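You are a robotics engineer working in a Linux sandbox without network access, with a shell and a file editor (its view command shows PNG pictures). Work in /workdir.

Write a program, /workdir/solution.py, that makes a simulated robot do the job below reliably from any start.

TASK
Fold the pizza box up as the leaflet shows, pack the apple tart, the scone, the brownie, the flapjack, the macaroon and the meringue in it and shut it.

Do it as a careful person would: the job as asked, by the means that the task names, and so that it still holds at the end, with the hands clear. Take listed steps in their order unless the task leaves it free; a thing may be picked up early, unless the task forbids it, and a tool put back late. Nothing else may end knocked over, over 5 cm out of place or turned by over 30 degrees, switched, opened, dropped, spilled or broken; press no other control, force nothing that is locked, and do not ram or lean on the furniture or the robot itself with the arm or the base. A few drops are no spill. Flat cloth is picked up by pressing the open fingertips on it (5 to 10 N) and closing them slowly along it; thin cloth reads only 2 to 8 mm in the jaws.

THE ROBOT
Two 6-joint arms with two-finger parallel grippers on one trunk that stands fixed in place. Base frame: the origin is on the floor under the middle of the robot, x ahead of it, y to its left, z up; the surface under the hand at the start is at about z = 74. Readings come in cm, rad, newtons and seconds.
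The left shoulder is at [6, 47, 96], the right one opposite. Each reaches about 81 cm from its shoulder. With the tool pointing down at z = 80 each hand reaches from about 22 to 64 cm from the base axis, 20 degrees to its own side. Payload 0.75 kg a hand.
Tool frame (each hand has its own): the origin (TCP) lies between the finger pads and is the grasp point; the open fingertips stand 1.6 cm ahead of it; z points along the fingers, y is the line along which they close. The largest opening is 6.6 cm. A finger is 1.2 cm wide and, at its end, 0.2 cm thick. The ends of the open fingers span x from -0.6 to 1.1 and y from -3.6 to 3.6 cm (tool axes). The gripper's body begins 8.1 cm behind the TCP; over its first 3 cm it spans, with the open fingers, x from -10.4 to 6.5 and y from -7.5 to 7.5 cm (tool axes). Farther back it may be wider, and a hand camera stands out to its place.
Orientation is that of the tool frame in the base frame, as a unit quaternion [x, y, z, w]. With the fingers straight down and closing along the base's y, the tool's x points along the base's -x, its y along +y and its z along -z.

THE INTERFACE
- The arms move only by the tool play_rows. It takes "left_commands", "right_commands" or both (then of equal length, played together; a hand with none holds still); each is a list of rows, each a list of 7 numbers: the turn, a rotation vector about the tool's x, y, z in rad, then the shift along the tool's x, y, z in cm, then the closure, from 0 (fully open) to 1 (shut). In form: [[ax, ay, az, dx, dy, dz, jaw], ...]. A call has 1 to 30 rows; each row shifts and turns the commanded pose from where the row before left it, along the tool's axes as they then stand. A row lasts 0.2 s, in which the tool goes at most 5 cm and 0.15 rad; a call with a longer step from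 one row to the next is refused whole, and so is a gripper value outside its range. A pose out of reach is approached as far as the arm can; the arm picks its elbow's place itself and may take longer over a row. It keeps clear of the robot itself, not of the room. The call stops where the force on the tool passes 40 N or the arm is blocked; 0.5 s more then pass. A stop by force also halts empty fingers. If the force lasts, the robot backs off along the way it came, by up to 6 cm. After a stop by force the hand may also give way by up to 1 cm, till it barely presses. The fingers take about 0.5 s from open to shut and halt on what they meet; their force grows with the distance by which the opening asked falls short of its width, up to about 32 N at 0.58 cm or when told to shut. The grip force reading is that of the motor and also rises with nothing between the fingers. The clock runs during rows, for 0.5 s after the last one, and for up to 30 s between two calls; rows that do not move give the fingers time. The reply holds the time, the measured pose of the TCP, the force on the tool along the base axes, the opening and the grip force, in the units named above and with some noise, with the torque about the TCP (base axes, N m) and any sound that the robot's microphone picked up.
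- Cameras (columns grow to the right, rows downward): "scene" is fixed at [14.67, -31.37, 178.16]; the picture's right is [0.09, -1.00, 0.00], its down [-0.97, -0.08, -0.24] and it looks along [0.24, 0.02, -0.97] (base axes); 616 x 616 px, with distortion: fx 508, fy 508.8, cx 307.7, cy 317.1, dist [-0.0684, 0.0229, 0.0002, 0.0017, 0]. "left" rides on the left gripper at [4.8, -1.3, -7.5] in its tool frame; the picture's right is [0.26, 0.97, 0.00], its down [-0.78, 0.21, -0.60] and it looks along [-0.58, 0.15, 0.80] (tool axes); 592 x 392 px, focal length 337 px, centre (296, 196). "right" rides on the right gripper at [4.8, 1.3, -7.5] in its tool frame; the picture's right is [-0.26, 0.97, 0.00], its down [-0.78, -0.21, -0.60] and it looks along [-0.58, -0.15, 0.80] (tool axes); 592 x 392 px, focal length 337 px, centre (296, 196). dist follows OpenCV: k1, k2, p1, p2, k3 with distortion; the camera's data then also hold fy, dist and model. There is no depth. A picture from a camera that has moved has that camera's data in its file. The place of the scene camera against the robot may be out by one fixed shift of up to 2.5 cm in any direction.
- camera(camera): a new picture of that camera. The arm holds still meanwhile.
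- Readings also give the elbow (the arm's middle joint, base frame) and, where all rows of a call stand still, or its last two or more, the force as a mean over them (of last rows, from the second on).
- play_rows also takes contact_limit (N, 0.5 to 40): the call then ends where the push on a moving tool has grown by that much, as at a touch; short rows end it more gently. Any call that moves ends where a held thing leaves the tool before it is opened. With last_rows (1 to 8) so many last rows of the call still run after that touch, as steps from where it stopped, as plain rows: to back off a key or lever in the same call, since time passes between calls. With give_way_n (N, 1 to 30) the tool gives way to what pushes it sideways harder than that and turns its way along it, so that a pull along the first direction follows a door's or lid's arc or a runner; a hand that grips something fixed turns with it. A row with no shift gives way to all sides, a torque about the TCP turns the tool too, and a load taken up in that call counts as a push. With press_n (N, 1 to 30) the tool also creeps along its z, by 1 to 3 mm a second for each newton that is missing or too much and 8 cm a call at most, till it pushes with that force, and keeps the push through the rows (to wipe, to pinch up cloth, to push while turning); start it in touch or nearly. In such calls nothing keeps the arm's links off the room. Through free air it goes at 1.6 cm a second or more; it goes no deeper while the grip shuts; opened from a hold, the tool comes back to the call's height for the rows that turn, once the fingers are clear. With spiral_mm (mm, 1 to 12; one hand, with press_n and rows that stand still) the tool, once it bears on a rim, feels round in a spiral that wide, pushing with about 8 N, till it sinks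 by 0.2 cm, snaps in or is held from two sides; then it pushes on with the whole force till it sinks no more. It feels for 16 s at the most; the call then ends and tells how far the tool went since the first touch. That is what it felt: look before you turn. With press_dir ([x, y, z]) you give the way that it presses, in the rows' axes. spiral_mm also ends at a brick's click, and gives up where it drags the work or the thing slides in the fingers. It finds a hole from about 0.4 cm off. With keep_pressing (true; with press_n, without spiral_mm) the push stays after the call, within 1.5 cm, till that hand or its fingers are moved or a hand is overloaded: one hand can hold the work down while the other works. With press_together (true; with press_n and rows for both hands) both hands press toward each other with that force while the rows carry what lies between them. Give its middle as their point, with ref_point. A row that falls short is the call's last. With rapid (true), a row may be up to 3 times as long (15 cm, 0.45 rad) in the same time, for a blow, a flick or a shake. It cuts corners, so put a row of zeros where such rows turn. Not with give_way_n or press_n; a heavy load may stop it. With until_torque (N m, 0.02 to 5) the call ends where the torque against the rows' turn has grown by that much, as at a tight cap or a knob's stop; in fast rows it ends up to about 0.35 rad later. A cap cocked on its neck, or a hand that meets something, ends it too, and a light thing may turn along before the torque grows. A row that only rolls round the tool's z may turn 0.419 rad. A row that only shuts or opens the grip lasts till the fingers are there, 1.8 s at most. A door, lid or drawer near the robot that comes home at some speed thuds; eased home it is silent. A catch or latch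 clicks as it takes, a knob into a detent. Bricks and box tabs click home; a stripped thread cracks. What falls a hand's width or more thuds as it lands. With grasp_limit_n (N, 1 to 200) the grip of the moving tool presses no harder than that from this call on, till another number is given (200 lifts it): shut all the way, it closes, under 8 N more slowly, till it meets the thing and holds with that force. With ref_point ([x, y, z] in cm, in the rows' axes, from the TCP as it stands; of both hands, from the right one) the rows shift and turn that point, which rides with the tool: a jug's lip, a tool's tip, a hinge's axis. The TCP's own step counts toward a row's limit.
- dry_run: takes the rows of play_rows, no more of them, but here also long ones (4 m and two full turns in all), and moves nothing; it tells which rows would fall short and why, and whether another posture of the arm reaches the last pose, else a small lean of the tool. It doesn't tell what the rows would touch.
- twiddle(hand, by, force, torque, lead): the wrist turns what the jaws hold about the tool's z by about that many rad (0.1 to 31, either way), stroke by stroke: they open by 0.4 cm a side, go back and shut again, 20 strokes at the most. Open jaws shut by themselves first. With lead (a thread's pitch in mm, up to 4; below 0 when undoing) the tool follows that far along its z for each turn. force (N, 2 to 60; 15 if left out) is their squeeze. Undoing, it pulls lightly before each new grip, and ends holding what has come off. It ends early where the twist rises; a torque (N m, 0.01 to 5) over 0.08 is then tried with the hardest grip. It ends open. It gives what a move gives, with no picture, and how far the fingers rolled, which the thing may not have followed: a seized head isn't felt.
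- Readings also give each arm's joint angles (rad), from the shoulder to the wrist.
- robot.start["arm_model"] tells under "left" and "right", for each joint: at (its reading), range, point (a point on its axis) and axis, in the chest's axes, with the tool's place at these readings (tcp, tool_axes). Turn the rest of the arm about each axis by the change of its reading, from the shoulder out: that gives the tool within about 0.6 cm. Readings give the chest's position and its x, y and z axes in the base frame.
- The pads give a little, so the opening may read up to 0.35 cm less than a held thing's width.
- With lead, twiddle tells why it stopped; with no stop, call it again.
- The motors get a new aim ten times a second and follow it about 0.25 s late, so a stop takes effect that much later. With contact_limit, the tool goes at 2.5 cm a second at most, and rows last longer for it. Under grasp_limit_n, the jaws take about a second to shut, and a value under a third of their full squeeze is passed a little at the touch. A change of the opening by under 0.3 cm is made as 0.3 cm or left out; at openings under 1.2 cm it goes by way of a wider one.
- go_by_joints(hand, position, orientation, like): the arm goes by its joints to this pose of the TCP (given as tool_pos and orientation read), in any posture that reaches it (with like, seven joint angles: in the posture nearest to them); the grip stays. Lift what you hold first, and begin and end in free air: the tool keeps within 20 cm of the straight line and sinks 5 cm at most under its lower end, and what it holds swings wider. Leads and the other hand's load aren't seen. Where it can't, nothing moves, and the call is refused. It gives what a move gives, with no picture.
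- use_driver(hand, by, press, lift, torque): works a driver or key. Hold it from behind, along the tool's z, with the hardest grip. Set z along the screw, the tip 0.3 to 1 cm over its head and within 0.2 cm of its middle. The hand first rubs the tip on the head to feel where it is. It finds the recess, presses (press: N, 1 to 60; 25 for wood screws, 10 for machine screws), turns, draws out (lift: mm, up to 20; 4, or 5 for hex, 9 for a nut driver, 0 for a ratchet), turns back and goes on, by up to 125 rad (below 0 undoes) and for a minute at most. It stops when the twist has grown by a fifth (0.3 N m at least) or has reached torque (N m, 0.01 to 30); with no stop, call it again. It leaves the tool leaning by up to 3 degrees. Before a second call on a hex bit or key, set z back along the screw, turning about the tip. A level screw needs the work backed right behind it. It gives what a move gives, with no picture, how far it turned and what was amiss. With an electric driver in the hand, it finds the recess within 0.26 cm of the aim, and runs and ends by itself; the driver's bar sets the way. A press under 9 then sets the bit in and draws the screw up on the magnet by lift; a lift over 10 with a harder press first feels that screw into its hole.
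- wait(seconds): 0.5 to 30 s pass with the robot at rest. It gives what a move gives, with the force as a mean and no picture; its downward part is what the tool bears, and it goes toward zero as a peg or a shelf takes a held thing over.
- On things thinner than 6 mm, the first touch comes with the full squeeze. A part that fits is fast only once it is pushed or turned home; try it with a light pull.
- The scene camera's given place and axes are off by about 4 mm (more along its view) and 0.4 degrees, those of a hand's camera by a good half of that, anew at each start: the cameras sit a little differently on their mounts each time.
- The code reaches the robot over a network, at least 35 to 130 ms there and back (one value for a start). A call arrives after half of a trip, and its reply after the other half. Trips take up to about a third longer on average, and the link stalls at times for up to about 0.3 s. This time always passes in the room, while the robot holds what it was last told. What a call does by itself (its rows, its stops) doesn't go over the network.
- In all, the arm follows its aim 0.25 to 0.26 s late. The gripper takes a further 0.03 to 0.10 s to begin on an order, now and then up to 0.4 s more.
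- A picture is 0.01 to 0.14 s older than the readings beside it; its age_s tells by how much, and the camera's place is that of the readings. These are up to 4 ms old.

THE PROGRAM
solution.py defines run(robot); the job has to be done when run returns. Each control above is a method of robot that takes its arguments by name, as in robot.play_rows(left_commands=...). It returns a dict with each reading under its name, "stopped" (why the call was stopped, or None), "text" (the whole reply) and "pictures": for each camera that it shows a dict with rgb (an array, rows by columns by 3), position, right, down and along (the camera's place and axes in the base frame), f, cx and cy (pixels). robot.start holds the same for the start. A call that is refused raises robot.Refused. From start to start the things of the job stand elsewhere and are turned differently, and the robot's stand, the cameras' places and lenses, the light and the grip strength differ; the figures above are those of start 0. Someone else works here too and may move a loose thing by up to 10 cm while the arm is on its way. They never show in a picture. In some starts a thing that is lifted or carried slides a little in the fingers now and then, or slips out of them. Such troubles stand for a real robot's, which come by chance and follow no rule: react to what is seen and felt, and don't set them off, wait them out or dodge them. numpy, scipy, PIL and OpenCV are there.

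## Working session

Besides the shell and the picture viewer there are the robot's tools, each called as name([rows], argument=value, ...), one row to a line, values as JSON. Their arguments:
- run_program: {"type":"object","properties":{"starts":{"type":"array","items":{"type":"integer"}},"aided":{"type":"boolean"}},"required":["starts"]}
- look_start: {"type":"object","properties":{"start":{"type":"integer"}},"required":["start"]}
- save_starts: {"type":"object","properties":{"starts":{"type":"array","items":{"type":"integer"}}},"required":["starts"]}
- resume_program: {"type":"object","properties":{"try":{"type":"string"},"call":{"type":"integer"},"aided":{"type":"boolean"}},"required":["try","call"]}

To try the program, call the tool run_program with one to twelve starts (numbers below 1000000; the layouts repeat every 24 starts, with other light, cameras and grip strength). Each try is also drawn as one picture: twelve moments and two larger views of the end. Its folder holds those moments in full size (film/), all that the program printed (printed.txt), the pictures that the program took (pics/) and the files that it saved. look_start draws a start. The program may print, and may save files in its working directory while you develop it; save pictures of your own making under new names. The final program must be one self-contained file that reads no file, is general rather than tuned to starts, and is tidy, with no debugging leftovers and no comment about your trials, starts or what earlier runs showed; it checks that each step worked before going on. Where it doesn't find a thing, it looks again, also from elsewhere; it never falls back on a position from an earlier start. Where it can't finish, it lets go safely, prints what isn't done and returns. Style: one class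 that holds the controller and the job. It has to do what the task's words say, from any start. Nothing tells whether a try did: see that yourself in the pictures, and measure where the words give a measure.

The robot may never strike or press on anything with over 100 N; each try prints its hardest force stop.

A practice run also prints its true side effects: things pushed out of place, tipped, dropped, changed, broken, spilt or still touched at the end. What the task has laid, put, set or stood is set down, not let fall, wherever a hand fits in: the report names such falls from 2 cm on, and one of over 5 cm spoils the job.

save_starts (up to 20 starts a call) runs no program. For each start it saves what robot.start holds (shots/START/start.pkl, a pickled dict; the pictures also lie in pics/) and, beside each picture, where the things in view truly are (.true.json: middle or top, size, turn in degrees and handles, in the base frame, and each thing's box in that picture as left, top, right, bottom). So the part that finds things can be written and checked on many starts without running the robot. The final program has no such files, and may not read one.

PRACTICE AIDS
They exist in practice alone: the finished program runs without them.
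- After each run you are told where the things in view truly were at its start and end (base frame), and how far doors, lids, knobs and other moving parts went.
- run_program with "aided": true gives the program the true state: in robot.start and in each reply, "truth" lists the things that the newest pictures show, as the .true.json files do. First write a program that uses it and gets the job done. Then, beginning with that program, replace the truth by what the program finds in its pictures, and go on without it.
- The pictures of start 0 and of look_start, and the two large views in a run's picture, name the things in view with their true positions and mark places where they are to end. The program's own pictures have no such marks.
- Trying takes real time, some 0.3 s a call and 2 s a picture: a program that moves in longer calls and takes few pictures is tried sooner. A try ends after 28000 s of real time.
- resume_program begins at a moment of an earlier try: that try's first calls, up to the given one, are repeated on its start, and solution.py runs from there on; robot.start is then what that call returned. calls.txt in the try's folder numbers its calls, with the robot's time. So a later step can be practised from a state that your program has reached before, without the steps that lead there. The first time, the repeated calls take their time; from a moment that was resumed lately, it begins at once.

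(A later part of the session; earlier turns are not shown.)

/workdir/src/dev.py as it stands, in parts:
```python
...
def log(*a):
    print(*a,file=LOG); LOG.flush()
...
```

View /workdir/tmp/m.png

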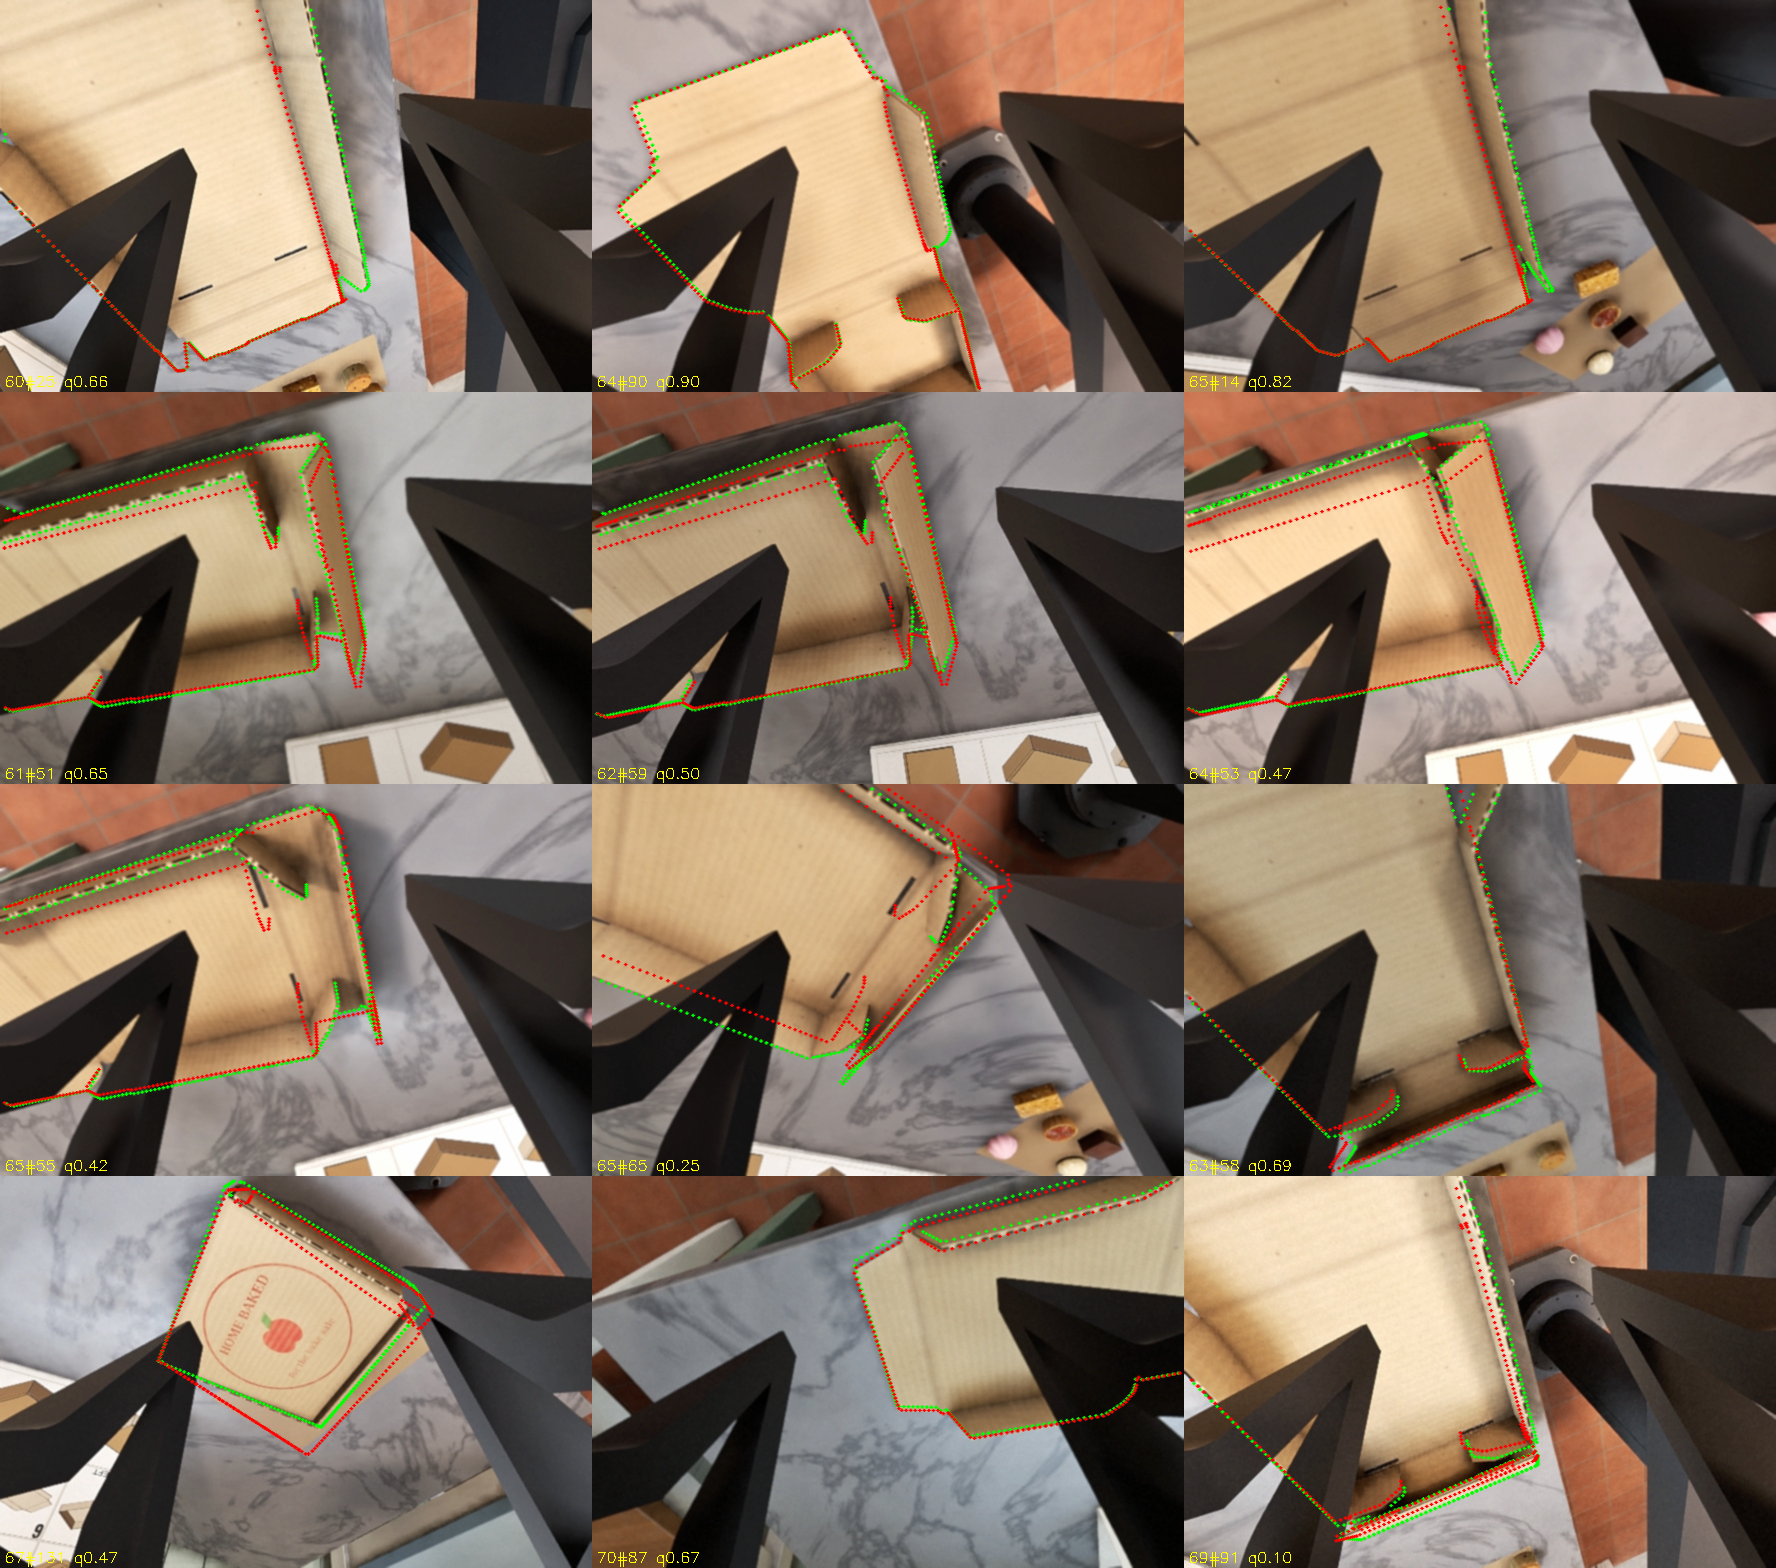

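```bash
cd /workdir; for s in 60 61 65; do echo == $s; awk '/-- swing_ear right front/{p=1} /mark fold_ears_front/{p=0} p' runs/093_start$s/log.txt | cut -c1-170; done
```

```text
== 60
-- swing_ear right front ear 156 t=435
265 astride: op 3.00/0 F[0 0 2] M[-0. 0.1 -0. ] [1.8 -4.4 3. ][4.1 -2.4 3. ] box 41.7,-43.8,179.6 Rs=92 Rfe=-41 Ls=94 Lfe=-36
266 gripped: op 0.19/33 F[1 1 3] M[-0.4 0. -0. ] [2.9 -3.5 2.9][3. -3.3 2.9] box 41.7,-43.8,179.6 Rs=92 Rfe=-42 Ls=94 Lfe=-36
267 ear -41 2.92: op 0.18/33 F[0 2 10] M[-0.3 -0.2 0. ] [3. -3.4 2.8][3.1 -3.3 2.8] box 41.7,-43.8,179.6 Rs=90 Rfe=-42 Ls=94 Lfe=-36
268 ear 2 2.85: op 0.18/32 F[-1 -1 6] M[-0. -0.1 -0. ] [-0.2 -4.6 2.8][0. -4.6 2.8] box 41.7,-43.8,179.6 Rs=90 Ls=94 Lfe=-36
269 ear 44 2.86: op 0.18/33 F[0 0 9] M[-0.1 0.1 0. ] [-3.2 -3.3 2.8][-3.1 -3.4 2.8] box 41.7,-43.8,179.5 Rs=90 Rfe=44 Ls=94 Lfe=-36
270 ear 87 2.73: op 0.18/33 F[6 1 4] M[0. 0.2 0. ] [-4.6 -0.1 2.8][-4.6 -0.3 2.8] box 41.4,-43.8,179.8 Rs=90 Rfe=87 Ls=94 Lfe=-36
271 ear 122 2.63: op 0.18/33 F[4 -1 5] M[0.1 0.3 0. ] [-4. 2.5 2.7][-4.1 2.3 2.7] box 41.4,-43.8,179.8 Rs=91 Rfe=121 Ls=94 Lfe=-36
272 ear 156 2.67: op 0.20/33 F[2 -1 10] M[-0.4 0.3 0.2] [-2. 4.2 2.7][-2.2 4.1 2.7] box 41.4,-43.8,179.8 Rs=92 Rfe=154 Ls=94 Lfe=-36
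273 ear 156 2.61: op 0.19/33 F[2 -1 7] M[-0.2 0. 0.1] [-2. 4.2 2.7][-2.1 4.1 2.7] box 41.4,-43.8,179.8 Rs=92 Rfe=155 Ls=94 Lfe=-36
274 ear 124 2.85: op 0.19/33 F[-6 -4 19] M[-0.2 -0. -0.2] [-3.8 2.9 2.6][-3.9 2.7 2.6] box 41.4,-43.8,179.8 Rs=92 Rfe=127 Ls=94 Lfe=-36
275 ear 92 2.80: op 0.18/33 F[-1 -1 7] M[0. 0.2 0. ] [-4.6 0.4 2.6][-4.6 0.2 2.6] box 41.4,-43.8,179.6 Rs=92 Rfe=93 Ls=94 Lfe=-36
276 off: op 2.48/0 F[0 0 -3] M[0. -0. -0.] [-4.7 1.3 6.5][-4.8 -1.2 6.5] box 41.4,-43.8,179.6 Rs=92 Rfe=86 Ls=94 Lfe=-36
277 SCENE30 a0 q 0.84 n 245 err [-0.08  0.  ] 0.1 Fw=0 Lid=0 
281 LOOK31 q 0.82 err [-0.04  0.02] -0.1 Rfe=87/86 Rs=93/92
282 SCENE32 a0 q 0.87 n 216 err [0.01 0.  ] 0.1 Fw=0 Lid=0 
286 LOOK33 q 0.85 err [-0.11 -0.03] 0.1 Lfe=-37/-36 Ls=96/94
-- swing_ear left front ear 156 t=480
288 astride: op 3.00/0 F[0 0 2] M[-0. 0.1 -0. ] [-1.1 -4. 3. ][-3.5 -2.2 3. ] box 41.4,-43.8,179.8 Rfe=86 Ls=94 Lbe=-37 Lfe=-36
289 gripped: op 0.20/33 F[0 1 2] M[-0.4 0. 0. ] [-2.2 -3.3 2.9][-2.3 -3.1 2.9] box 41.4,-43.9,179.7 Rfe=86 Ls=92 Lbe=-37 Lfe=-37
290 ear -37 2.90: op 0.18/33 F[3 2 9] M[-0.1 0. 0.1] [-2.3 -3.3 2.8][-2.5 -3.2 2.8] box 41.4,-43.9,179.9 Rfe=86 Ls=90 Lbe=-37 Lfe=-37
291 ear 5 2.83: op 0.18/33 F[5 2 6] M[-0.1 -0. 0.1] [0.4 -4. 2.7][0.2 -4. 2.7] box 41.3,-44.0,179.8 Rs=92 Rfe=86 Ls=90 Lfe=5
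292 ear 47 2.75: op 0.18/33 F[5 2 6] M[-0.1 -0.2 0. ] [3. -2.7 2.7][2.8 -2.8 2.7] box 41.3,-44.0,179.8 Rs=92 Rfe=86 Ls=90 Lbe=-37 Lfe=47
293 ear 89 2.67: op 0.18/32 F[3 1 6] M[-0.1 -0.2 -0. ] [4. -0.1 2.7][4. -0.2 2.7] box 41.3,-44.0,179.8 Rs=92 Rfe=86 Ls=90 Lbe=-37 Lfe=88
294 ear 122 2.69: op 0.18/33 F[-6 -1 10] M[0.1 -0.3 -0. ] [3.3 2.2 2.7][3.4 2. 2.7] box 41.3,-44.1,179.9 Rs=92 Rfe=86 Ls=90 Lbe=-37 Lfe=122
295 ear 156 2.87: op 0.18/33 F[-6 0 16] M[-0.3 0. -0.3] [1.7 3.5 2.7][1.9 3.5 2.7] box 41.3,-44.1,179.9 Rs=92 Rfe=86 Ls=90 Lbe=-37 Lfe=152
296 ear 156 2.74: op 0.19/33 F[-1 1 4] M[-0.3 0. -0.2] [1.7 3.5 2.7][1.9 3.4 2.7] box 41.3,-44.1,180.0 Rs=92 Rfe=86 Ls=89 Lbe=-37 Lfe=153
297 ear 124 2.69: op 0.18/33 F[3 2 7] M[0. -0.1 0. ] [3.3 2.2 2.7][3.4 2.1 2.7] box 41.3,-44.1,180.0 Rs=92 Rfe=86 Ls=90 Lbe=-37 Lfe=124
298 ear 92 2.61: op 0.18/33 F[-5 -2 6] M[0. -0.2 0. ] [4. 0.2 2.7][4. 0. 2.7] box 41.3,-44.1,180.0 Rs=92 Rfe=86 Ls=90 Lbe=-37 Lfe=92
299 off: op 2.48/0 F[1 0 -2] M[0. -0.1 0. ] [3.7 1.3 6.3][3.8 -1.2 6.3] box 41.3,-44.1,180.0 Rs=92 Rfe=86 Ls=90 Lbe=-37 Lfe=85
300 SCENE34 a0 q 0.89 n 227 err [0.04 0.03] 0.2 Fw=0 Lid=0 
303 LOOK35 q 0.82 err [-0.03  0.05] 0.3 Lfe=84/85 Ls=91/90
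== 61
-- swing_ear right front ear 156 t=448
296 astride: op 3.01/0 F[0 1 1] M[-0. 0.1 -0. ] [1.8 -4.5 3. ][4.1 -2.5 3. ] box 40.9,-43.8,180.8 Rfe=-43 Rs=95 Rbe=-43 Lfe=-41 Ls=93
297 gripped: op 0.20/33 F[0 0 2] M[-0.2 -0.1 0. ] [2.9 -3.6 2.9][3.1 -3.5 2.9] box 40.9,-43.8,181.0 Rfe=-42 Rs=93 Rbe=-43 Lfe=-41 Ls=93
298 ear -42 2.79: op 0.20/33 F[2 2 5] M[-0.3 -0.1 0.1] [3. -3.6 2.8][3.2 -3.5 2.8] box 40.9,-43.9,181.2 Rfe=-42 Rs=92 Rbe=-43 Lfe=-41 Ls=93
299 ear 1 2.63: op 0.18/33 F[-1 -1 3] M[-0. -0.1 0.1] [-0.2 -4.8 2.6][0. -4.8 2.6] box 40.6,-44.2,181.9 Rs=90 Rbe=-43 Lfe=-41 Ls=93
300 ear 44 2.56: op 0.18/32 F[-2 -2 6] M[-0.1 0.1 0.1] [-3.3 -3.5 2.6][-3.2 -3.6 2.6] box 40.6,-44.2,181.9 z74.3 t1 Rfe=44 Rs=91 Rbe=-43 Lfe=-41 Ls=93
301 ear 87 2.34: op 0.18/33 F[1 1 0] M[0. 0.1 0.1] [-4.7 -0.6 2.5][-4.7 -0.8 2.5] box 39.5,-44.6,177.7 Rfe=83 Rs=92 Rbe=-43 Lfe=-41 Ls=93
302 ear 122 2.30: op 0.20/33 F[5 1 0] M[-0. -0. 0.3] [-4.7 0.4 2.3][-4.7 0.2 2.3] box 35.4,-46.9,157.3 Rfe=94 Rs=93 Rbe=-43 Lfe=-41 Ls=93
303 ear 156 2.30: op 1.12/33 F[12 2 0] M[-0.2 0.3 1.4] [-4.2 0.8 2.6][-4.8 -0.1 2.6] box 35.3,-48.2,162.4 z74.3 t1 Rfe=94 Rs=93 Rbe=-73 Lfe=-41 Ls=93
304 ear 156 2.30: op 1.12/33 F[11 2 0] M[-0.3 0.2 1.4] [-4.1 0.8 2.6][-4.8 -0. 2.6] box 35.3,-48.2,162.4 z74.3 t1 Rfe=94 Rs=93 Rbe=-74 Lfe=-41 Ls=93
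305 ear 124 2.30: op 0.27/33 F[-1 0 4] M[0. -0.1 0.3] [-4.6 0.4 2.3][-4.6 0.1 2.3] box 35.5,-47.3,158.2 Rfe=94 Rs=94 Rbe=-50 Lfe=-41 Ls=93
306 ear 92 2.30: op 0.18/33 F[-1 -2 6] M[-0. 0. -0.1] [-4.7 0.3 2.2][-4.7 0.1 2.2] box 40.4,-44.0,181.3 Rfe=94 Rs=94 Rbe=-44 Lfe=-41 Ls=93
307 off: op 2.48/0 F[-1 0 -2] M[0. -0.1 0. ] [-4.9 1.1 6.6][-5. -1.4 6.6] box 40.4,-44.0,181.3 Rfe=94 Rs=94 Rbe=-44 Lfe=-41 Ls=93
308 SCENE32 a0 q 0.79 n 221 err [-0.18  0.01] -0.3 Fw=0 Lid=0 
312 LOOK33 q 0.79 err [-0.08  0.17] -0.4 Rfe=96/94 Rs=94/94
313 SCENE34 a0 q 0.89 n 199 err [-0.18  0.01] -0.2 Fw=0 Lid=0 
317 LOOK35 q 0.77 err [-0.07 -0.  ] -0.2 Lfe=-42/-41 Ls=94/93
-- swing_ear left front ear 156 t=492
319 astride: op 3.00/0 F[-1 0 1] M[-0. -0.1 -0. ] [-1.5 -4. 3.2][-3.7 -2. 3.1] box 40.4,-44.0,181.3 Rfe=94 Rs=94 Lfe=-41 Lbe=-41 Ls=93
320 gripped: op 0.20/33 F[-1 0 1] M[-0.4 0.2 -0. ] [-2.5 -3. 3.1][-2.6 -2.9 3.1] box 40.4,-44.0,181.3 Rfe=94 Rs=94 Lfe=-43 Lbe=-41 Ls=92
321 ear -42 2.89: op 0.18/33 F[3 1 9] M[-0.2 0.2 0.1] [-2.5 -3. 2.9][-2.7 -2.9 2.9] box 40.4,-44.0,181.4 Rfe=94 Rs=94 Lfe=-42 Lbe=-41 Ls=90
322 ear 1 2.78: op 0.18/33 F[6 3 4] M[-0.1 0. 0. ] [0.3 -4. 2.9][0.1 -4. 2.9] box 40.4,-44.0,181.3 Rfe=94 Rs=94 Lfe=2 Lbe=-41 Ls=90
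323 ear 44 2.69: op 0.18/33 F[4 2 5] M[-0.1 -0.2 -0. ] [2.9 -2.8 2.9][2.8 -3. 2.9] box 40.4,-44.0,181.3 Rfe=94 Rs=94 Lfe=44 Lbe=-41 Ls=91
324 ear 87 2.65: op 0.20/33 F[4 4 8] M[0. 0.4 -0.3] [4.1 -0.4 2.8][4.1 -0.6 2.8] box 40.4,-44.0,181.3 Rfe=94 Rs=94 Lfe=84 Lbe=-41 Ls=92
325 ear 122 2.57: op 0.20/33 F[-4 0 6] M[-0. -0.2 -0.1] [4.2 0.3 2.6][4.2 0.1 2.6] box 45.7,-47.0,207.2 Rfe=94 Rs=94 Lfe=94 Lbe=-41 Ls=94
326 ear 156 2.56: op 0.20/33 F[-8 -2 9] M[0. -0.3 -0.2] [4.2 0.3 2.3][4.2 0.1 2.3] box 53.4,-47.2,240.2 Rfe=94 Rs=94 Lfe=94 Lbe=-10 Ls=94
327 ear 156 2.55: op 0.20/33 F[-6 -1 9] M[0. -0.2 -0.2] [4.2 0.3 2.3][4.2 0.1 2.3] box 53.4,-47.2,240.2 Rfe=94 Rs=94 Lfe=94 Lbe=-10 Ls=94
328 ear 124 2.40: op 0.18/33 F[4 -1 3] M[0. -0.2 0.1] [4.3 0.3 2.3][4.3 0.1 2.3] box 46.8,-47.6,211.7 Rfe=94 Rs=94 Lfe=94 Lbe=-24 Ls=95
329 ear 92 2.30: op 0.18/33 F[-4 -2 2] M[-0. -0.2 0.1] [4.2 0.3 2.3][4.2 0.1 2.3] box 40.0,-43.9,180.4 Rfe=94 Rs=94 Lfe=94 Lbe=-24 Ls=95
330 off: op 2.48/0 F[-1 0 -2] M[0.1 -0.1 -0. ] [3.8 1.3 6.3][3.9 -1.2 6.3] box 40.0,-43.9,180.2 Rfe=94 Rs=94 Lfe=94 Lbe=-24 Ls=95
331 SCENE36 a0 q 0.86 n 220 err [-0.19  0.01] -0.2 Fw=0 Lid=0 
334 LOOK37 q 0.78 err [-0.13 -0.08] -0.3 Lfe=92/94 Ls=95/95
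== 65
-- swing_ear right front ear 156 t=508
361 astride: op 3.06/0 F[0 0 1] M[-0. 0.1 -0. ] [0.2 -4.8 3. ][3.1 -3.6 3. ] box 40.0,-44.4,180.6 Rs=89 Rbe=-22 Rfe=-22 Ls=89 Lfe=-16
362 gripped: op 0.19/26 F[0 1 4] M[-0.2 -0. -0. ] [1.5 -4.3 3. ][1.7 -4.2 3. ] box 40.0,-44.4,180.6 Rs=89 Rbe=-22 Rfe=-22 Ls=89 Lfe=-16
363 ear -22 2.94: op 0.19/26 F[1 3 11] M[-0.3 -0.1 0. ] [1.6 -4.3 2.9][1.8 -4.2 2.9] box 40.0,-44.4,180.6 z74.3 t1 Rs=88 Rbe=-22 Rfe=-22 Ls=89 Lfe=-16
364 ear 17 2.86: op 0.19/26 F[-2 -1 6] M[-0. -0.1 0.1] [-1.3 -4.5 2.9][-1.1 -4.5 2.9] box 39.8,-44.5,180.3 z74.5 t2 Rs=90 Rbe=-22 Rfe=15 Fw=2 Ls=89 Lfe=-16
365 ear 55 2.76: op 0.19/26 F[0 1 5] M[0. 0.1 0.1] [-3.7 -2.7 2.9][-3.6 -2.9 2.9] box 39.8,-44.6,180.1 z74.4 t1 Rs=92 Rbe=-22 Rfe=54 Ls=89 Lfe=-16
366 ear 94 2.54: op 0.19/27 F[3 2 0] M[-0. -0.1 0.2] [-4.6 0.1 2.8][-4.6 -0.1 2.8] box 39.7,-44.6,180.1 Rs=92 Rbe=-22 Rfe=92 Ls=89 Lfe=-16
367 ear 125 2.37: op 0.19/26 F[3 0 2] M[-0.2 -0. 0.2] [-4.6 0.3 2.6][-4.6 0.1 2.6] box 33.8,-47.9,152.5 Rs=94 Rbe=-6 Rfe=94 Ls=89 Lfe=-16
368 ear 156 2.30: op 0.62/26 F[11 4 -1] M[-0.3 0.1 0.5] [-4.4 0.6 2.8][-4.6 -0. 2.8] box 31.0,-48.7,141.6 z74.3 t1 Rs=94 Rbe=40 Rfe=94 Ls=89 Lfe=-16
369 ear 156 2.30: op 0.64/26 F[10 4 2] M[-0.2 0.3 0.5] [-4.4 0.6 2.8][-4.6 -0. 2.8] box 31.0,-48.7,141.8 z74.3 t1 Rs=94 Rbe=40 Rfe=94 Ls=89 Lfe=-16
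370 ear 124 2.64: op 0.19/26 F[-9 -6 23] M[0. 0.1 -0.1] [-4.7 0.2 2.4][-4.7 0.1 2.4] box 32.8,-48.4,148.6 Rs=95 Rbe=15 Rfe=94 Ls=89 Lfe=-16
371 ear 92 2.42: op 0.19/26 F[-2 0 0] M[0.1 -0.1 -0.1] [-4.7 0.3 2.4][-4.7 0.1 2.4] box 39.6,-44.3,181.8 Rs=95 Rbe=15 Rfe=94 Ls=89 Lfe=-16
372 off: op 2.50/0 F[0 0 -3] M[-0. -0.1 0. ] [-5.2 1.2 6.7][-5.3 -1.3 6.7] box 39.6,-44.3,181.8 Rs=95 Rbe=15 Rfe=94 Ls=89 Lfe=-16
373 SCENE38 a0 q 0.82 n 251 err [0.06 0.03] -0.2 Fw=0 Lid=0 
377 LOOK39 q 0.83 err [-0.03  0.17] -0.3 Rfe=97/94 Rs=95/95
378 SCENE40 a0 q 0.93 n 229 err [-0.01  0.03] -0.1 Fw=0 Lid=0 
382 LOOK41 q 0.87 err [0.08 0.03] -0.2 Lfe=-16/-16 Ls=90/89
-- swing_ear left front ear 156 t=552
384 astride: op 3.01/0 F[-1 1 1] M[-0.1 0.1 0. ] [0.3 -4.3 2.7][-2.6 -3.4 2.7] box 39.6,-44.3,181.8 Rs=95 Rfe=94 Lbe=-16 Ls=89 Lfe=-16
385 gripped: op 0.19/26 F[1 0 4] M[-0.1 0.2 -0.1] [-1.2 -3.9 2.7][-1.4 -3.8 2.7] box 39.6,-44.3,181.8 Rs=95 Rfe=94 Lbe=-16 Ls=89 Lfe=-17
386 ear -16 2.93: op 0.19/26 F[0 1 10] M[-0.1 -0. 0. ] [-1.1 -3.9 2.6][-1.3 -3.9 2.6] box 39.6,-44.3,181.8 z74.3 t1 Rs=95 Rfe=94 Lbe=-16 Ls=89 Lfe=-16
387 ear 21 2.81: op 0.19/26 F[3 2 4] M[-0.1 -0. -0. ] [1.5 -3.8 2.6][1.3 -3.9 2.6] box 39.6,-44.3,181.8 z74.4 t1 Rs=95 Rfe=94 Lbe=-16 Ls=90 Lfe=21
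388 ear 59 2.74: op 0.19/26 F[1 1 6] M[-0. -0.1 -0.1] [3.4 -2.2 2.6][3.3 -2.3 2.6] box 39.6,-44.3,181.8 z74.3 t1 Rs=95 Rfe=94 Lbe=-16 Ls=91 Lfe=58
389 ear 96 2.66: op 0.19/25 F[1 2 6] M[-0. -0. -0.1] [4. 0.3 2.5][4. 0.1 2.5] box 39.7,-44.4,182.4 Rs=95 Rfe=94 Lbe=-16 Ls=92 Lfe=94
390 ear 126 2.74: op 0.22/26 F[-6 -1 12] M[-0.1 -0. -0.3] [4.1 0.4 2.3][4.1 0.2 2.3] box 45.5,-47.6,209.8 Rs=95 Rfe=94 Lbe=-16 Ls=94 Lfe=94
391 ear 156 2.61: op 0.21/25 F[-4 -1 4] M[0. -0.2 -0.2] [4.1 0.4 2.1][4.2 0.1 2.1] box 52.9,-47.5,240.9 Rs=95 Rfe=94 Lbe=-16 Ls=94 Lfe=94
392 ear 156 2.55: op 0.19/26 F[-5 -1 7] M[0. -0.2 -0.2] [4.1 0.4 2.1][4.1 0.2 2.1] box 53.0,-47.4,241.6 Rs=94 Rfe=94 Lbe=-16 Ls=94 Lfe=94
393 ear 124 2.37: op 0.19/26 F[5 0 2] M[-0.1 0.2 0. ] [4.1 0.3 2. ][4.1 0.2 2. ] box 46.1,-47.8,212.9 Rs=94 Rfe=94 Lbe=-16 Ls=94 Lfe=94
394 ear 92 2.30: op 0.19/25 F[-2 -1 0] M[0. -0.2 0.1] [4.1 0.3 2.1][4.1 0.1 2.1] box 39.5,-44.3,180.9 Rs=94 Rfe=94 Lbe=-16 Ls=94 Lfe=94
395 off: op 2.50/0 F[0 -1 -2] M[0.1 -0.1 -0. ] [3.8 1.3 6.3][3.9 -1.2 6.3] box 39.5,-44.2,180.9 Rs=94 Rfe=94 Lbe=-16 Ls=94 Lfe=94
396 SCENE42 a0 q 0.93 n 221 err [-0.01  0.03] -0.1 Fw=0 Lid=0 
399 LOOK43 q 0.81 err [ 0.05 -0.06] -0.2 Lfe=90/94 Ls=95/94
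```

```bash
cd /workdir; cat > dev/ears.py <<'E'
import sys,glob,re
for f in sorted(glob.glob(f'/workdir/runs/{sys.argv[1]}*/log.txt')):
    cur=None
    for l in open(f):
        if l.startswith('-- swing_ear'):
            w=l.split(); key=w[2][0].upper()+w[3][0]+'e'; side=w[2][0].upper()+'s'; cur=[]; y0=None
        elif cur is not None and re.match(r'\d+ (ear|gripped|off)',l):
            m=re.search(r'box [-\d.]+,[-\d.]+,([\d.]+)',l); y=float(m[1]); y0=y if y0 is None else y0
            a=re.search(key+r'=(-?\d+)',l); s=re.search(side+r'=(-?\d+)',l); t=re.search(r' t(\d+)',l); F=re.search(r'F\[([^\]]*)\]',l)[1].split()
            cur.append(f"{a[1] if a else 0}/{s[1] if s else '?'}/{y-y0:+.0f}/F{F[2]}{'t'+t[1] if t else ''}")
            if ' off' in l: print(f.split('/')[-2][-2:],key,' '.join(cur[:7]+cur[-1:])); cur=None
E
python3 dev/ears.py 093 | sort -k2,2 -s
```

```text
60 Lbe -37/91/+0/F1 -37/91/+0/F8 5/91/+0/F4 48/91/-0/F5 89/91/-0/F3 124/91/-0/F12 150/92/-5/F11t1 84/91/-6/F-3
61 Lbe -26/92/+0/F3 -25/91/+0/F12t1 15/91/+0/F5 54/91/+0/F4 94/92/+0/F5 126/92/+0/F12 153/92/-2/F16t1 86/92/-4/F-2
62 Lbe -30/90/+0/F2 -29/90/+0/F10t2 0/90/-13/F3t2 -2/90/-54/F5t3 -2/90/-93/F5t4 -3/90/-126/F13t5 -3/91/-161/F14t5 -20/89/-140/F-3
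62 Lbe -20/89/+0/F2 -21/89/+0/F9t3 -2/90/-20/F6t3 -3/90/+302/F6t4 -3/91/+261/F8t6 -3/91/+230/F8t6 -3/91/+197/F4t5 -20/90/+219/F-3
63 Lbe -38/91/+0/F3 -38/91/-0/F11 5/90/+0/F6 47/90/+0/F5 89/91/-0/F7 124/91/+0/F13 152/92/-3/F12t1 86/92/-3/F-2
64 Lbe -37/90/+0/F1 -37/90/+0/F10 6/90/+0/F4 49/91/+0/F4 90/91/+0/F2 125/92/+0/F13 150/92/-5/F13t1 84/92/-6/F-2
65 Lbe -14/89/+0/F3 -13/89/+0/F10t1 24/90/+0/F5t2 60/91/+0/F9t1 98/92/-0/F5 129/92/-0/F14 155/92/-2/F10t1 86/92/-2/F-2
66 Lbe -40/90/+0/F3 -39/90/+0/F11 4/90/+0/F4 47/91/+0/F5t1 89/91/+0/F7 124/92/+0/F15 155/92/+0/F12t1 87/92/+0/F-2
67 Lbe -35/90/+0/F2 -35/90/-0/F10t1 8/90/+0/F5t1 49/90/+0/F5t1 90/91/+0/F6 124/92/+0/F11 154/92/+0/F16t2 86/92/-1/F-2
68 Lbe -37/90/+0/F4 -36/90/+0/F12t2 7/90/+0/F5t2 49/91/+0/F7t2 91/92/+0/F6 125/92/+0/F10 154/92/-2/F16t1 86/92/-3/F-2
70 Lbe -44/92/+0/F3 -44/91/+0/F12t1 0/91/+0/F6t1 44/91/+0/F3 87/92/+0/F4 122/92/+0/F17 151/92/-3/F14 85/91/-4/F-3
71 Lbe -42/92/+0/F2 -41/92/-0/F8t1 2/91/+0/F6t1 44/91/+0/F6t1 79/91/-8/F5 112/92/-10/F9 148/92/-10/F17 82/92/-10/F-3
60 Lfe -37/92/+0/F2 -37/90/+0/F9 5/90/+0/F6 47/90/+0/F6 88/90/+0/F6 122/90/+0/F10 152/90/+0/F16 85/90/+0/F-2
61 Lfe -43/92/+0/F1 -42/90/+0/F9 2/90/+0/F4 44/91/+0/F5 84/92/+0/F8 94/94/+26/F6 94/94/+59/F9 94/95/-1/F-2
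62 Lfe -30/91/+0/F2 -29/90/+0/F12 12/90/-0/F6t1 52/91/-0/F2 90/92/+0/F5 94/94/+27/F8 94/94/+52/F7 94/95/-0/F-3
63 Lfe -38/92/+0/F2 -38/91/+0/F9 5/90/-0/F4 45/90/-0/F9 88/91/-0/F5 122/92/+0/F8 152/90/+1/F18 85/91/+1/F-3
64 Lfe -38/92/+0/F1 -37/90/+0/F8 5/90/-0/F5t1 46/92/-0/F5t1 86/92/-0/F6 94/94/+27/F7 94/94/+44/F8 94/95/-0/F-2
65 Lfe -17/89/+0/F4 -16/89/+0/F10t1 21/90/+0/F4t1 58/91/+0/F6t1 94/92/+1/F6 94/94/+28/F12 94/94/+59/F4 94/94/-1/F-2
66 Lfe -40/93/+0/F2 -39/90/+0/F9 2/89/+0/F4 44/89/+0/F5 86/90/+1/F5 121/91/+1/F6 152/91/+1/F16 85/91/+1/F-2
67 Lfe -35/91/+0/F2 -34/90/+0/F11 7/90/+0/F4t1 48/90/+0/F7t1 90/91/+0/F7 123/92/+0/F13 153/90/+0/F14 85/90/+0/F-3
68 Lfe -36/92/+0/F2 -36/90/-0/F10 5/90/+0/F6 46/90/+0/F7 88/91/+0/F6 122/92/+0/F11 153/90/+0/F14 86/90/+0/F-3
69 Lfe -20/89/+0/F4 -19/89/+0/F12t1 19/90/-0/F3t1 57/91/-0/F4 95/92/+0/F5 125/92/+0/F16 156/93/+0/F13 87/89/+0/F-3
70 Lfe -44/92/+0/F2 -43/91/+0/F11 0/90/+0/F5 44/90/+0/F5 86/91/+0/F7 121/91/+0/F7 152/90/+0/F17 85/91/+0/F-3
71 Lfe -41/93/+0/F2 -40/91/+0/F8 2/89/+1/F4 44/89/+1/F5 86/89/+1/F8 121/89/+1/F10 153/90/+1/F15 86/90/+1/F-3
60 Rbe -42/92/+0/F2 -42/92/+0/F8 0/91/+1/F5t1 40/91/+4/F8 73/91/+15/F4 107/91/+15/F5 142/92/+15/F8 78/92/+15/F-3
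60 Rbe 79/92/+0/F2 79/92/+0/F15 97/92/-1/F1 114/92/-1/F8 132/92/-1/F8 146/92/-1/F10 156/92/+2/F10t1 90/92/+2/F-2
61 Rbe -42/90/+0/F4 -42/90/+0/F10t1 0/90/+1/F8t1 42/91/+2/F4t1 85/92/+2/F3 120/92/+2/F7 153/92/+2/F11 86/92/+2/F-2
62 Rbe -39/90/+0/F1 -39/90/+0/F10 3/90/+1/F3t1 45/91/+1/F6t2 87/92/+1/F8 121/92/+2/F4 154/92/+2/F9 86/92/+2/F-3
63 Rbe -44/91/+0/F3 -44/91/-0/F8 0/91/+0/F8 43/91/+1/F7t1 87/92/+1/F0 121/92/+1/F8 155/92/+1/F7 86/92/+1/F-2
64 Rbe 5/90/+0/F2 4/90/+0/F9t1 37/90/+1/F6t1 70/91/+1/F5 104/92/+1/F2 130/92/+1/F6 155/92/+1/F8 86/92/+0/F-3
65 Rbe 16/89/+0/F1 15/89/+0/F10t1 45/90/+0/F5t1 77/91/+0/F8 109/92/+0/F0 133/92/-0/F7 152/92/+2/F11t1 85/92/+2/F-3
66 Rbe -39/91/+0/F2 -39/91/+0/F9 4/91/+0/F8t1 43/91/+3/F8t1 86/91/+3/F6 119/92/+4/F4 153/92/+4/F6 85/92/+4/F-3
67 Rbe -44/92/+0/F1 -44/92/-0/F9t1 0/92/-0/F4 42/92/+1/F4 85/92/+2/F10 120/92/+2/F2 154/92/+2/F7 86/92/+2/F-3
68 Rbe -38/90/+0/F3 -38/90/+0/F13 3/90/+1/F6t1 46/90/+1/F8t1 87/91/+2/F0 121/92/+2/F6 155/92/+2/F10 86/92/+2/F-2
70 Rbe -42/90/+0/F2 -42/90/+0/F8 0/90/+1/F4 43/91/+1/F8t1 86/92/+1/F8 121/92/+2/F0 153/92/+1/F8 85/92/+1/F-2
70 Rbe 81/92/+0/F3 81/92/+0/F15 98/92/+0/F1 115/92/+0/F3 131/92/+0/F10 146/92/+0/F7 155/92/+2/F8 91/92/+2/F-2
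71 Rbe -41/91/+0/F3 -41/91/+0/F6 2/91/+0/F2 44/91/+1/F10 87/91/+2/F1 120/92/+2/F8 154/92/+2/F11 86/92/+2/F-3
60 Rfe -42/92/+0/F3 -42/90/+0/F10 0/90/+0/F6 44/90/-0/F9 87/90/+0/F4 121/91/+0/F5 154/92/+0/F10 86/92/+0/F-3
61 Rfe -42/93/+0/F2 -42/92/+0/F5 0/90/+1/F3 44/91/+1/F6t1 83/92/-3/F0 94/93/-24/F0 94/93/-19/F0t1 94/94/+0/F-2
62 Rfe -38/91/+0/F2 -38/90/+0/F10 4/90/+0/F3t1 46/91/+0/F8t1 88/92/-0/F1 122/92/-0/F5 155/93/-0/F7 86/92/+0/F-3
63 Rfe -43/93/+0/F2 -44/90/+0/F8 0/90/+0/F6 43/91/+0/F8 86/91/+0/F3 120/92/-0/F4 154/93/-1/F6 87/92/-0/F-2
64 Rfe -33/92/+0/F2 -33/89/+0/F9 8/90/+0/F3t1 49/92/+0/F8t1 89/92/-0/F-1 94/94/-27/F1 94/94/-37/F0t1 94/95/+1/F-3
65 Rfe -22/89/+0/F4 -22/88/+0/F11t1 15/90/-0/F6t2 54/92/-0/F5t1 92/92/-0/F0 94/94/-28/F2 94/94/-39/F-1t1 94/95/+1/F-3
66 Rfe -38/91/+0/F5 -38/90/+0/F6 3/90/+0/F8 45/91/+0/F9 88/91/+0/F1 121/92/+0/F3 154/94/+0/F7 86/92/+0/F-3
67 Rfe -43/94/+0/F2 -44/92/+0/F6 0/90/+0/F4 43/90/+0/F9 86/90/+0/F1 120/91/-0/F5 154/92/-0/F8 86/92/+0/F-3
68 Rfe -37/91/+0/F1 -37/91/+0/F5 5/90/+0/F10t1 46/91/+0/F4t1 89/91/+0/F2 122/92/+0/F6 155/93/+0/F8 87/92/+0/F-2
69 Rfe -35/91/+0/F2 -35/90/+0/F8 6/90/-0/F5 47/91/-0/F7 89/92/+0/F0 94/94/-27/F2 94/94/-36/F0t2 94/95/+1/F-2
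70 Rfe -41/93/+0/F2 -42/92/+0/F9 0/90/+0/F5 44/90/+0/F8 87/90/+0/F6 121/90/+0/F7 155/91/+0/F6 94/92/+0/F-2
71 Rfe -40/92/+0/F2 -40/91/+0/F9 3/90/+0/F9 45/90/+0/F9 87/90/+0/F3 122/91/+0/F4 153/91/+0/F7 86/92/+0/F-2
```

```bash
cd /workdir; for s in 60 61 62 63 64 65 66 67 68 69 70 71; do echo -n "$s: "; grep -A3 -m1 "^-- roll_in" runs/093_start$s/log.txt | grep " on:" | sed 's/.*box/box/'; done; awk '/mark fold_ears_front/{p=1} /mark crease_front/{p=0} p' runs/093_start63/log.txt | grep -E "^--|LOOK|off|folded|CHEAT" | cut -c1-190;  awk '/-- roll_in/{p++} p==1' runs/093_start63/log.txt | head -40 | cut -c1-190
```

```text
60: box 40.7,-46.1,180.8 Rs=89 Fw=50 Rfe=86 Wt=53 Iw=43 Rbe=-40 Ls=88
61: box 39.4,-46.0,179.8 Rfe=80 Rs=80 Fw=52 Wt=49 Iw=40 Rbe=-43 Lfe=80 Ls=80
62: box 39.3,-49.7,183.2 Fw=49 Rfe=86 Wt=54 Rs=88 Iw=35 Ls=82 Rbe=-38 Lbe=-29
63: box 42.5,-44.7,178.7 Rs=92 Rfe=88 Fw=51 Wt=34 Rbe=-42 Iw=59 Ls=87 Lfe=85
64: box 38.5,-46.2,182.6 Rfe=78 Fw=45 Rs=81 Wt=57 Iw=39 Rbe=6 Ls=82
65: box 42.7,-44.6,178.4 Rs=89 Rbe=15 Rfe=86 Fw=52 Wt=24 Iw=63 Ls=77
66: box 38.8,-46.5,182.1 Ls=89 Rs=88 Lbe=-38 Rbe=-37 Fw=48 Wt=53 Iw=45 Rfe=86
67: box 39.5,-48.0,182.0 Rs=89 Rbe=-43 Rfe=86 Fw=51 Wt=51 Iw=41 Ls=88
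68: box 40.3,-46.3,181.4 Fw=52 Rs=88 Wt=53 Rfe=86 Ls=88 Iw=33 Lfe=86 Rbe=-38
69: box 38.6,-47.7,183.8 Rs=81 Rfe=80 Rbe=5 Fw=51 Wt=43 Iw=42 Ls=87
70: box 38.5,-47.8,182.4 Rs=89 Rfe=87 Fw=51 Wt=54 Iw=40 Rbe=-42 Ls=88
71: box 42.1,-44.4,180.1 Rs=92 Fw=48 Wt=52 Rfe=88 Iw=47 Ls=88 Rbe=-39 Lbe=-40
311 LOOK37 q 0.80 err [-0.05  0.03] -0.3 
-- prise inner wall 0.0 t=512
340 off: op 6.60/0 F[0 -1 -3] M[0. -0. -0.] [0.1 0.8 4.2][0.1 -5.8 4.7] box 41.4,-44.3,178.5 Rs=92 Rfe=86 Wt=5 Iw=14 Ls=91 Lfe=85
344 LOOK39 q 0.78 err [-0.05  0.04] -0.3 Iw=20/14
-- prise inner wall 20.2 t=557
368 off: op 6.60/0 F[0 0 -3] M[0. -0.1 -0. ] [0.4 0.3 5.4][0.3 -6.3 5.9] box 41.2,-44.9,179.0 Rs=92 Rfe=86 Wt=5 Iw=26 Ls=91 Lfe=84
372 LOOK41 q 0.75 err [-0.03  0.04] -0.3 Iw=33/26
-- prise inner wall 32.7 t=595
390 off: op 6.60/0 F[2 0 -2] M[0.1 -0. 0. ] [0.5 1.1 6.2][0.3 -5.4 6.7] box 41.0,-45.3,178.8 Rs=92 Rfe=86 Wt=9 Iw=41 Ls=91 Lfe=84
394 LOOK43 q 0.72 err [0.01 0.02] -0.3 Iw=51/41
-- crease_wall_top 18 t=626
416 off: op 4.50/0 F[0 -1 -2] M[0. -0.1 0. ] [0.3 1.9 6.8][0.2 -2.6 6.7] box 40.9,-45.9,178.5 Rs=92 Rfe=86 Wt=27 Iw=41 Ls=91 Lfe=84
420 LOOK45 q 0.69 err [-0.04  0.04] -0.1 Iw=21/41
-- fold_over wall top 69.1 152 t=665
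432 folded: op 1.92/0 F[0 2 21] M[0.1 0. -0. ] [-0. 3.7 0.6][-0.1 2.3 1.9] box 40.9,-45.9,178.8 Rs=92 Rfe=86 Wt=66 Iw=96 Ls=91 Lfe=85
435 off: op 6.42/0 F[0 0 -3] M[0. -0.1 0. ] [0.3 3.8 6.3][0.3 -2.6 6.3] box 40.9,-45.9,178.7 Rs=92 Rfe=86 Wt=36 Iw=53 Ls=91 Lfe=85
439 LOOK47 q 0.74 err [0.01 0.03] -0.2 Iw=40/53
-- prise front wall 0.0 t=693
454 off: op 6.57/0 F[0 0 -3] M[0. -0.1 0. ] [0.3 -2.7 4.4][0.2 -9.3 4.1] box 40.8,-49.4,178.8 Rs=92 Rfe=85 Wt=22 Iw=47 Ls=91 Lfe=84
458 LOOK49 q 0.70 err [-0.05  0.04] -0.3 Fw=0/-0 Iw=20/47
-- fold_over wall top 68.3 164 t=718
470 folded: op 1.38/0 F[-1 2 20] M[0.2 -0.1 -0.1] [-0. 3.6 0.5][-0.1 2.6 1.5] box 40.7,-49.3,179.0 Rs=92 Rfe=86 Wt=59 Iw=112 Ls=91 Lfe=85
473 off: op 6.60/0 F[0 0 -2] M[0. -0.1 0. ] [0.1 3.7 6.5][0. -2.9 6.4] box 40.5,-49.4,179.3 Rs=92 Rfe=86 Wt=29 Iw=64 Ls=91 Lfe=85
477 LOOK51 q 0.79 err [0.02 0.09] -0.4 Iw=44/64
-- prise front wall 0.1 t=748
507 off: op 6.60/0 F[1 0 -3] M[0.1 -0.1 -0. ] [-0.2 0.1 4.6][-0.3 -6.5 5.3] box 40.4,-49.6,179.4 Rs=88 Rfe=86 Fw=23 Wt=38 Iw=63 Ls=88 Lfe=85
511 LOOK53 q 0.84 err [ 0.17 -0.02] -0.1 Fw=22/23 Iw=51/63
-- prise front wall 21.7 t=794
532 off: op 6.54/0 F[1 1 -2] M[0. -0.1 -0. ] [0.2 -0.3 6.2][-0. -6.8 6.8] box 40.2,-51.5,179.4 Rs=88 Rfe=86 Fw=48 Wt=34 Iw=51 Ls=87 Lfe=85
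536 LOOK55 q 0.86 err [0.12 0.11] -0.2 Fw=48/47 Iw=30/51
-- roll_in t=884
571 on: op 4.80/0 F[0 2 2] M[-0. 0.1 -0. ] [6.2 -0.5 7.3][6.2 -4.8 5.2] box 42.5,-44.7,178.7 Rs=92 Rfe=88 Fw=51 Wt=34 Rbe=-42 Iw=59 Ls=87 Lfe=85
572 lever (1.3, 6.1, 4.6, 27, 0): op 4.50/0 F[4 2 0] M[-0. 0.1 -0. ] [6.2 0.9 6.4][6.2 -3.1 4.4] box 42.4,-44.7,178.5 Rs=92 Rfe=89 Fw=57 Wt=40 Rbe=-42 Iw=68 Ls=87 Lfe=86
573 lever (2.6, 5.75, 4.3, 27, 0): op 4.20/0 F[4 2 -2] M[-0.1 0.1 -0.1] [6.2 1.5 5.9][6.2 -2.3 4. ] box 42.4,-45.4,179.0 Rs=92 Rfe=89 Fw=61 Wt=42 Rbe=-42 Iw=73 Ls=87 Lfe=86
574 lever (3.8, 5.3, 4.1, 25, 1): op 4.20/0 F[4 3 0] M[-0.1 0.1 -0. ] [6.1 2. 5.5][6.1 -1.8 3.7] box 42.4,-46.1,179.2 Rs=92 Rfe=89 Fw=66 Wt=43 Rbe=-42 Iw=75 Ls=88 Lfe=89
575 lever (4.8, 4.7, 3.9, 22, 2): op 3.93/0 F[2 3 3] M[-0.1 0.1 -0. ] [6.2 2.2 5.1][6.1 -1.5 3.7] box 42.4,-46.6,179.3 Rs=92 Rfe=89 Fw=70 Wt=43 Rbe=-42 Iw=78 Ls=90 Lfe=92
576 lever (5.2, 4.2, 3.8, 19, 2): op 3.96/1 F[3 3 5] M[-0.2 0.1 0. ] [6.2 2.6 4.8][6.1 -1.1 3.5] box 42.4,-46.6,179.5 Rs=92 Rfe=89 Fw=74 Wt=44 Rbe=-42 Iw=79 Ls=92 Lfe=96
577 lever (5.5, 3.7, 3.6, 16, 2): op 3.69/6 F[1 4 9] M[-0.2 0.1 -0.1] [6.1 2.6 4.6][6.1 -0.9 3.6] box 42.4,-46.6,179.5 Rs=92 Rfe=89 Fw=78 Wt=31 Rbe=-42 Iw=94 Ls=92 Lfe=96
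  [578] STOP row 1: the held thing left the tool; the commanded pose is now the mea
578 relieve: op 3.54/2 F[0 0 -3] M[0. -0.1 -0. ] [6.2 2.4 4.8][6.1 -1. 3.8] box 42.4,-46.7,179.4 Rs=92 Rfe=89 Fw=76 Wt=39 Rbe=-42 Iw=85 Ls=92 Lfe=96
579 lever (5.5, 3.7, 3.6, 16, 2): op 3.90/9 F[2 5 15] M[-0.2 0.2 -0.1] [6.2 2.5 4.8][6.1 -1.3 3.8] box 42.4,-46.8,179.4 Rs=92 Rfe=89 Fw=73 Wt=29 Rbe=-42 Iw=93 Ls=92 Lfe=89
580 relieve: op 3.78/5 F[0 -1 -2] M[-0. -0.1 0. ] [6.1 2.5 5.6][6.1 -1.1 4.6] box 42.5,-46.8,179.0 z74.5 t2 Rs=92 Rfe=89 Fw=73 Wt=32 Rbe=-42 Iw=91 Ls=92 Lfe=89
581 lever (5.5, 3.7, 3.6, 16, 2): op 3.75/4 F[3 3 15] M[-0.2 0.2 -0.1] [6.1 2.3 4.9][6.1 -1.3 3.9] box 42.6,-47.3,178.8 Rs=92 Rfe=89 Fw=73 Wt=33 Rbe=-42 Iw=90 Ls=92 Lfe=89
582 relieve: op 3.69/2 F[1 0 -3] M[-0.1 -0. 0. ] [6.1 2.3 5.6][6.1 -1.2 4.7] box 42.8,-47.2,178.2 z74.5 t2 Rs=92 Rfe=89 Fw=73 Wt=36 Rbe=-42 Iw=86 Ls=92 Lfe=89
583 lever (5.5, 3.7, 3.6, 16, 2): op 3.66/2 F[5 3 14] M[-0.2 0.1 -0. ] [6.1 2.1 5. ][6.1 -1.4 4. ] box 42.8,-47.4,178.5 Rs=92 Rfe=89 Fw=73 Wt=38 Rbe=-42 Iw=84 Ls=92 Lfe=89
584 relieve: op 3.66/2 F[0 0 -3] M[0. -0.1 0. ] [6.1 2.1 5.7][6.1 -1.4 4.8] box 43.0,-47.5,178.1 z74.5 t2 Rs=92 Rfe=89 Fw=71 Wt=39 Rbe=-42 Iw=83 Ls=92 Lfe=89
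585 open: op 6.60/0 F[0 0 -1] M[0. -0. -0.] [6. 3.4 6.2][6. -3. 4.5] box 43.0,-47.5,178.0 Rs=92 Rfe=89 Fw=55 Wt=38 Rbe=-42 Iw=64 Ls=92 Lfe=89
586 off: op 6.60/0 F[0 1 -1] M[0. -0.1 -0. ] [5.8 3.4 12.6][5.8 -3. 10.9] box 43.0,-47.6,178.1 Rs=92 Rfe=89 Fw=51 Wt=38 Rbe=-42 Iw=64 Ls=92 Lfe=89
588 SCENE63 a1 q 0.93 n 493 err [-0.02  0.11] 0.4 Fw=50 Lid=0 
589 SCENE64 a0 q 0.90 n 315 err [-0.04  0.07] 0.4 Fw=50 Lid=0 
592 LOOK65 q 0.87 err [0.12 0.01] 0.1 Fw=51/51
-- fold_over front wall 51.3 97 t=919
596 down inset 2.7 to 97 lean 30: op 6.60/0 F[-1 1 22] M[-0.7 0.4 -0.1] [-0.1 2.9 0.4][-0.1 -3.7 0.4] box 43.0,-47.6,178.1 Rs=92 Rfe=89 Fw=51 Wt=38 Rbe=-42 Iw=64 Ls=92
600 folded: op 4.62/7 F[-1 2 24] M[-1.2 0.2 0.1] [-0.1 2.9 0.5][-0. -1.2 2.8] box 43.0,-47.6,178.1 Rs=91 Rfe=111 Fw=91 Wt=38 Rbe=-42 Iw=64 Ls=91
603 off: op 6.57/0 F[0 0 -3] M[0. -0.1 0. ] [0.2 3. 6.6][0.2 -3.5 6.5] box 43.0,-47.7,178.1 Rs=91 Rfe=88 Fw=52 Wt=38 Rbe=-42 Iw=64 Ls=92
604 SCENE66 a0 q 0.89 n 276 err [-0.04  0.02] 0.3 Fw=50 Lid=0 
607 LOOK67 q 0.87 err [ 0.12 -0.04] 0.1 Fw=52/52
```

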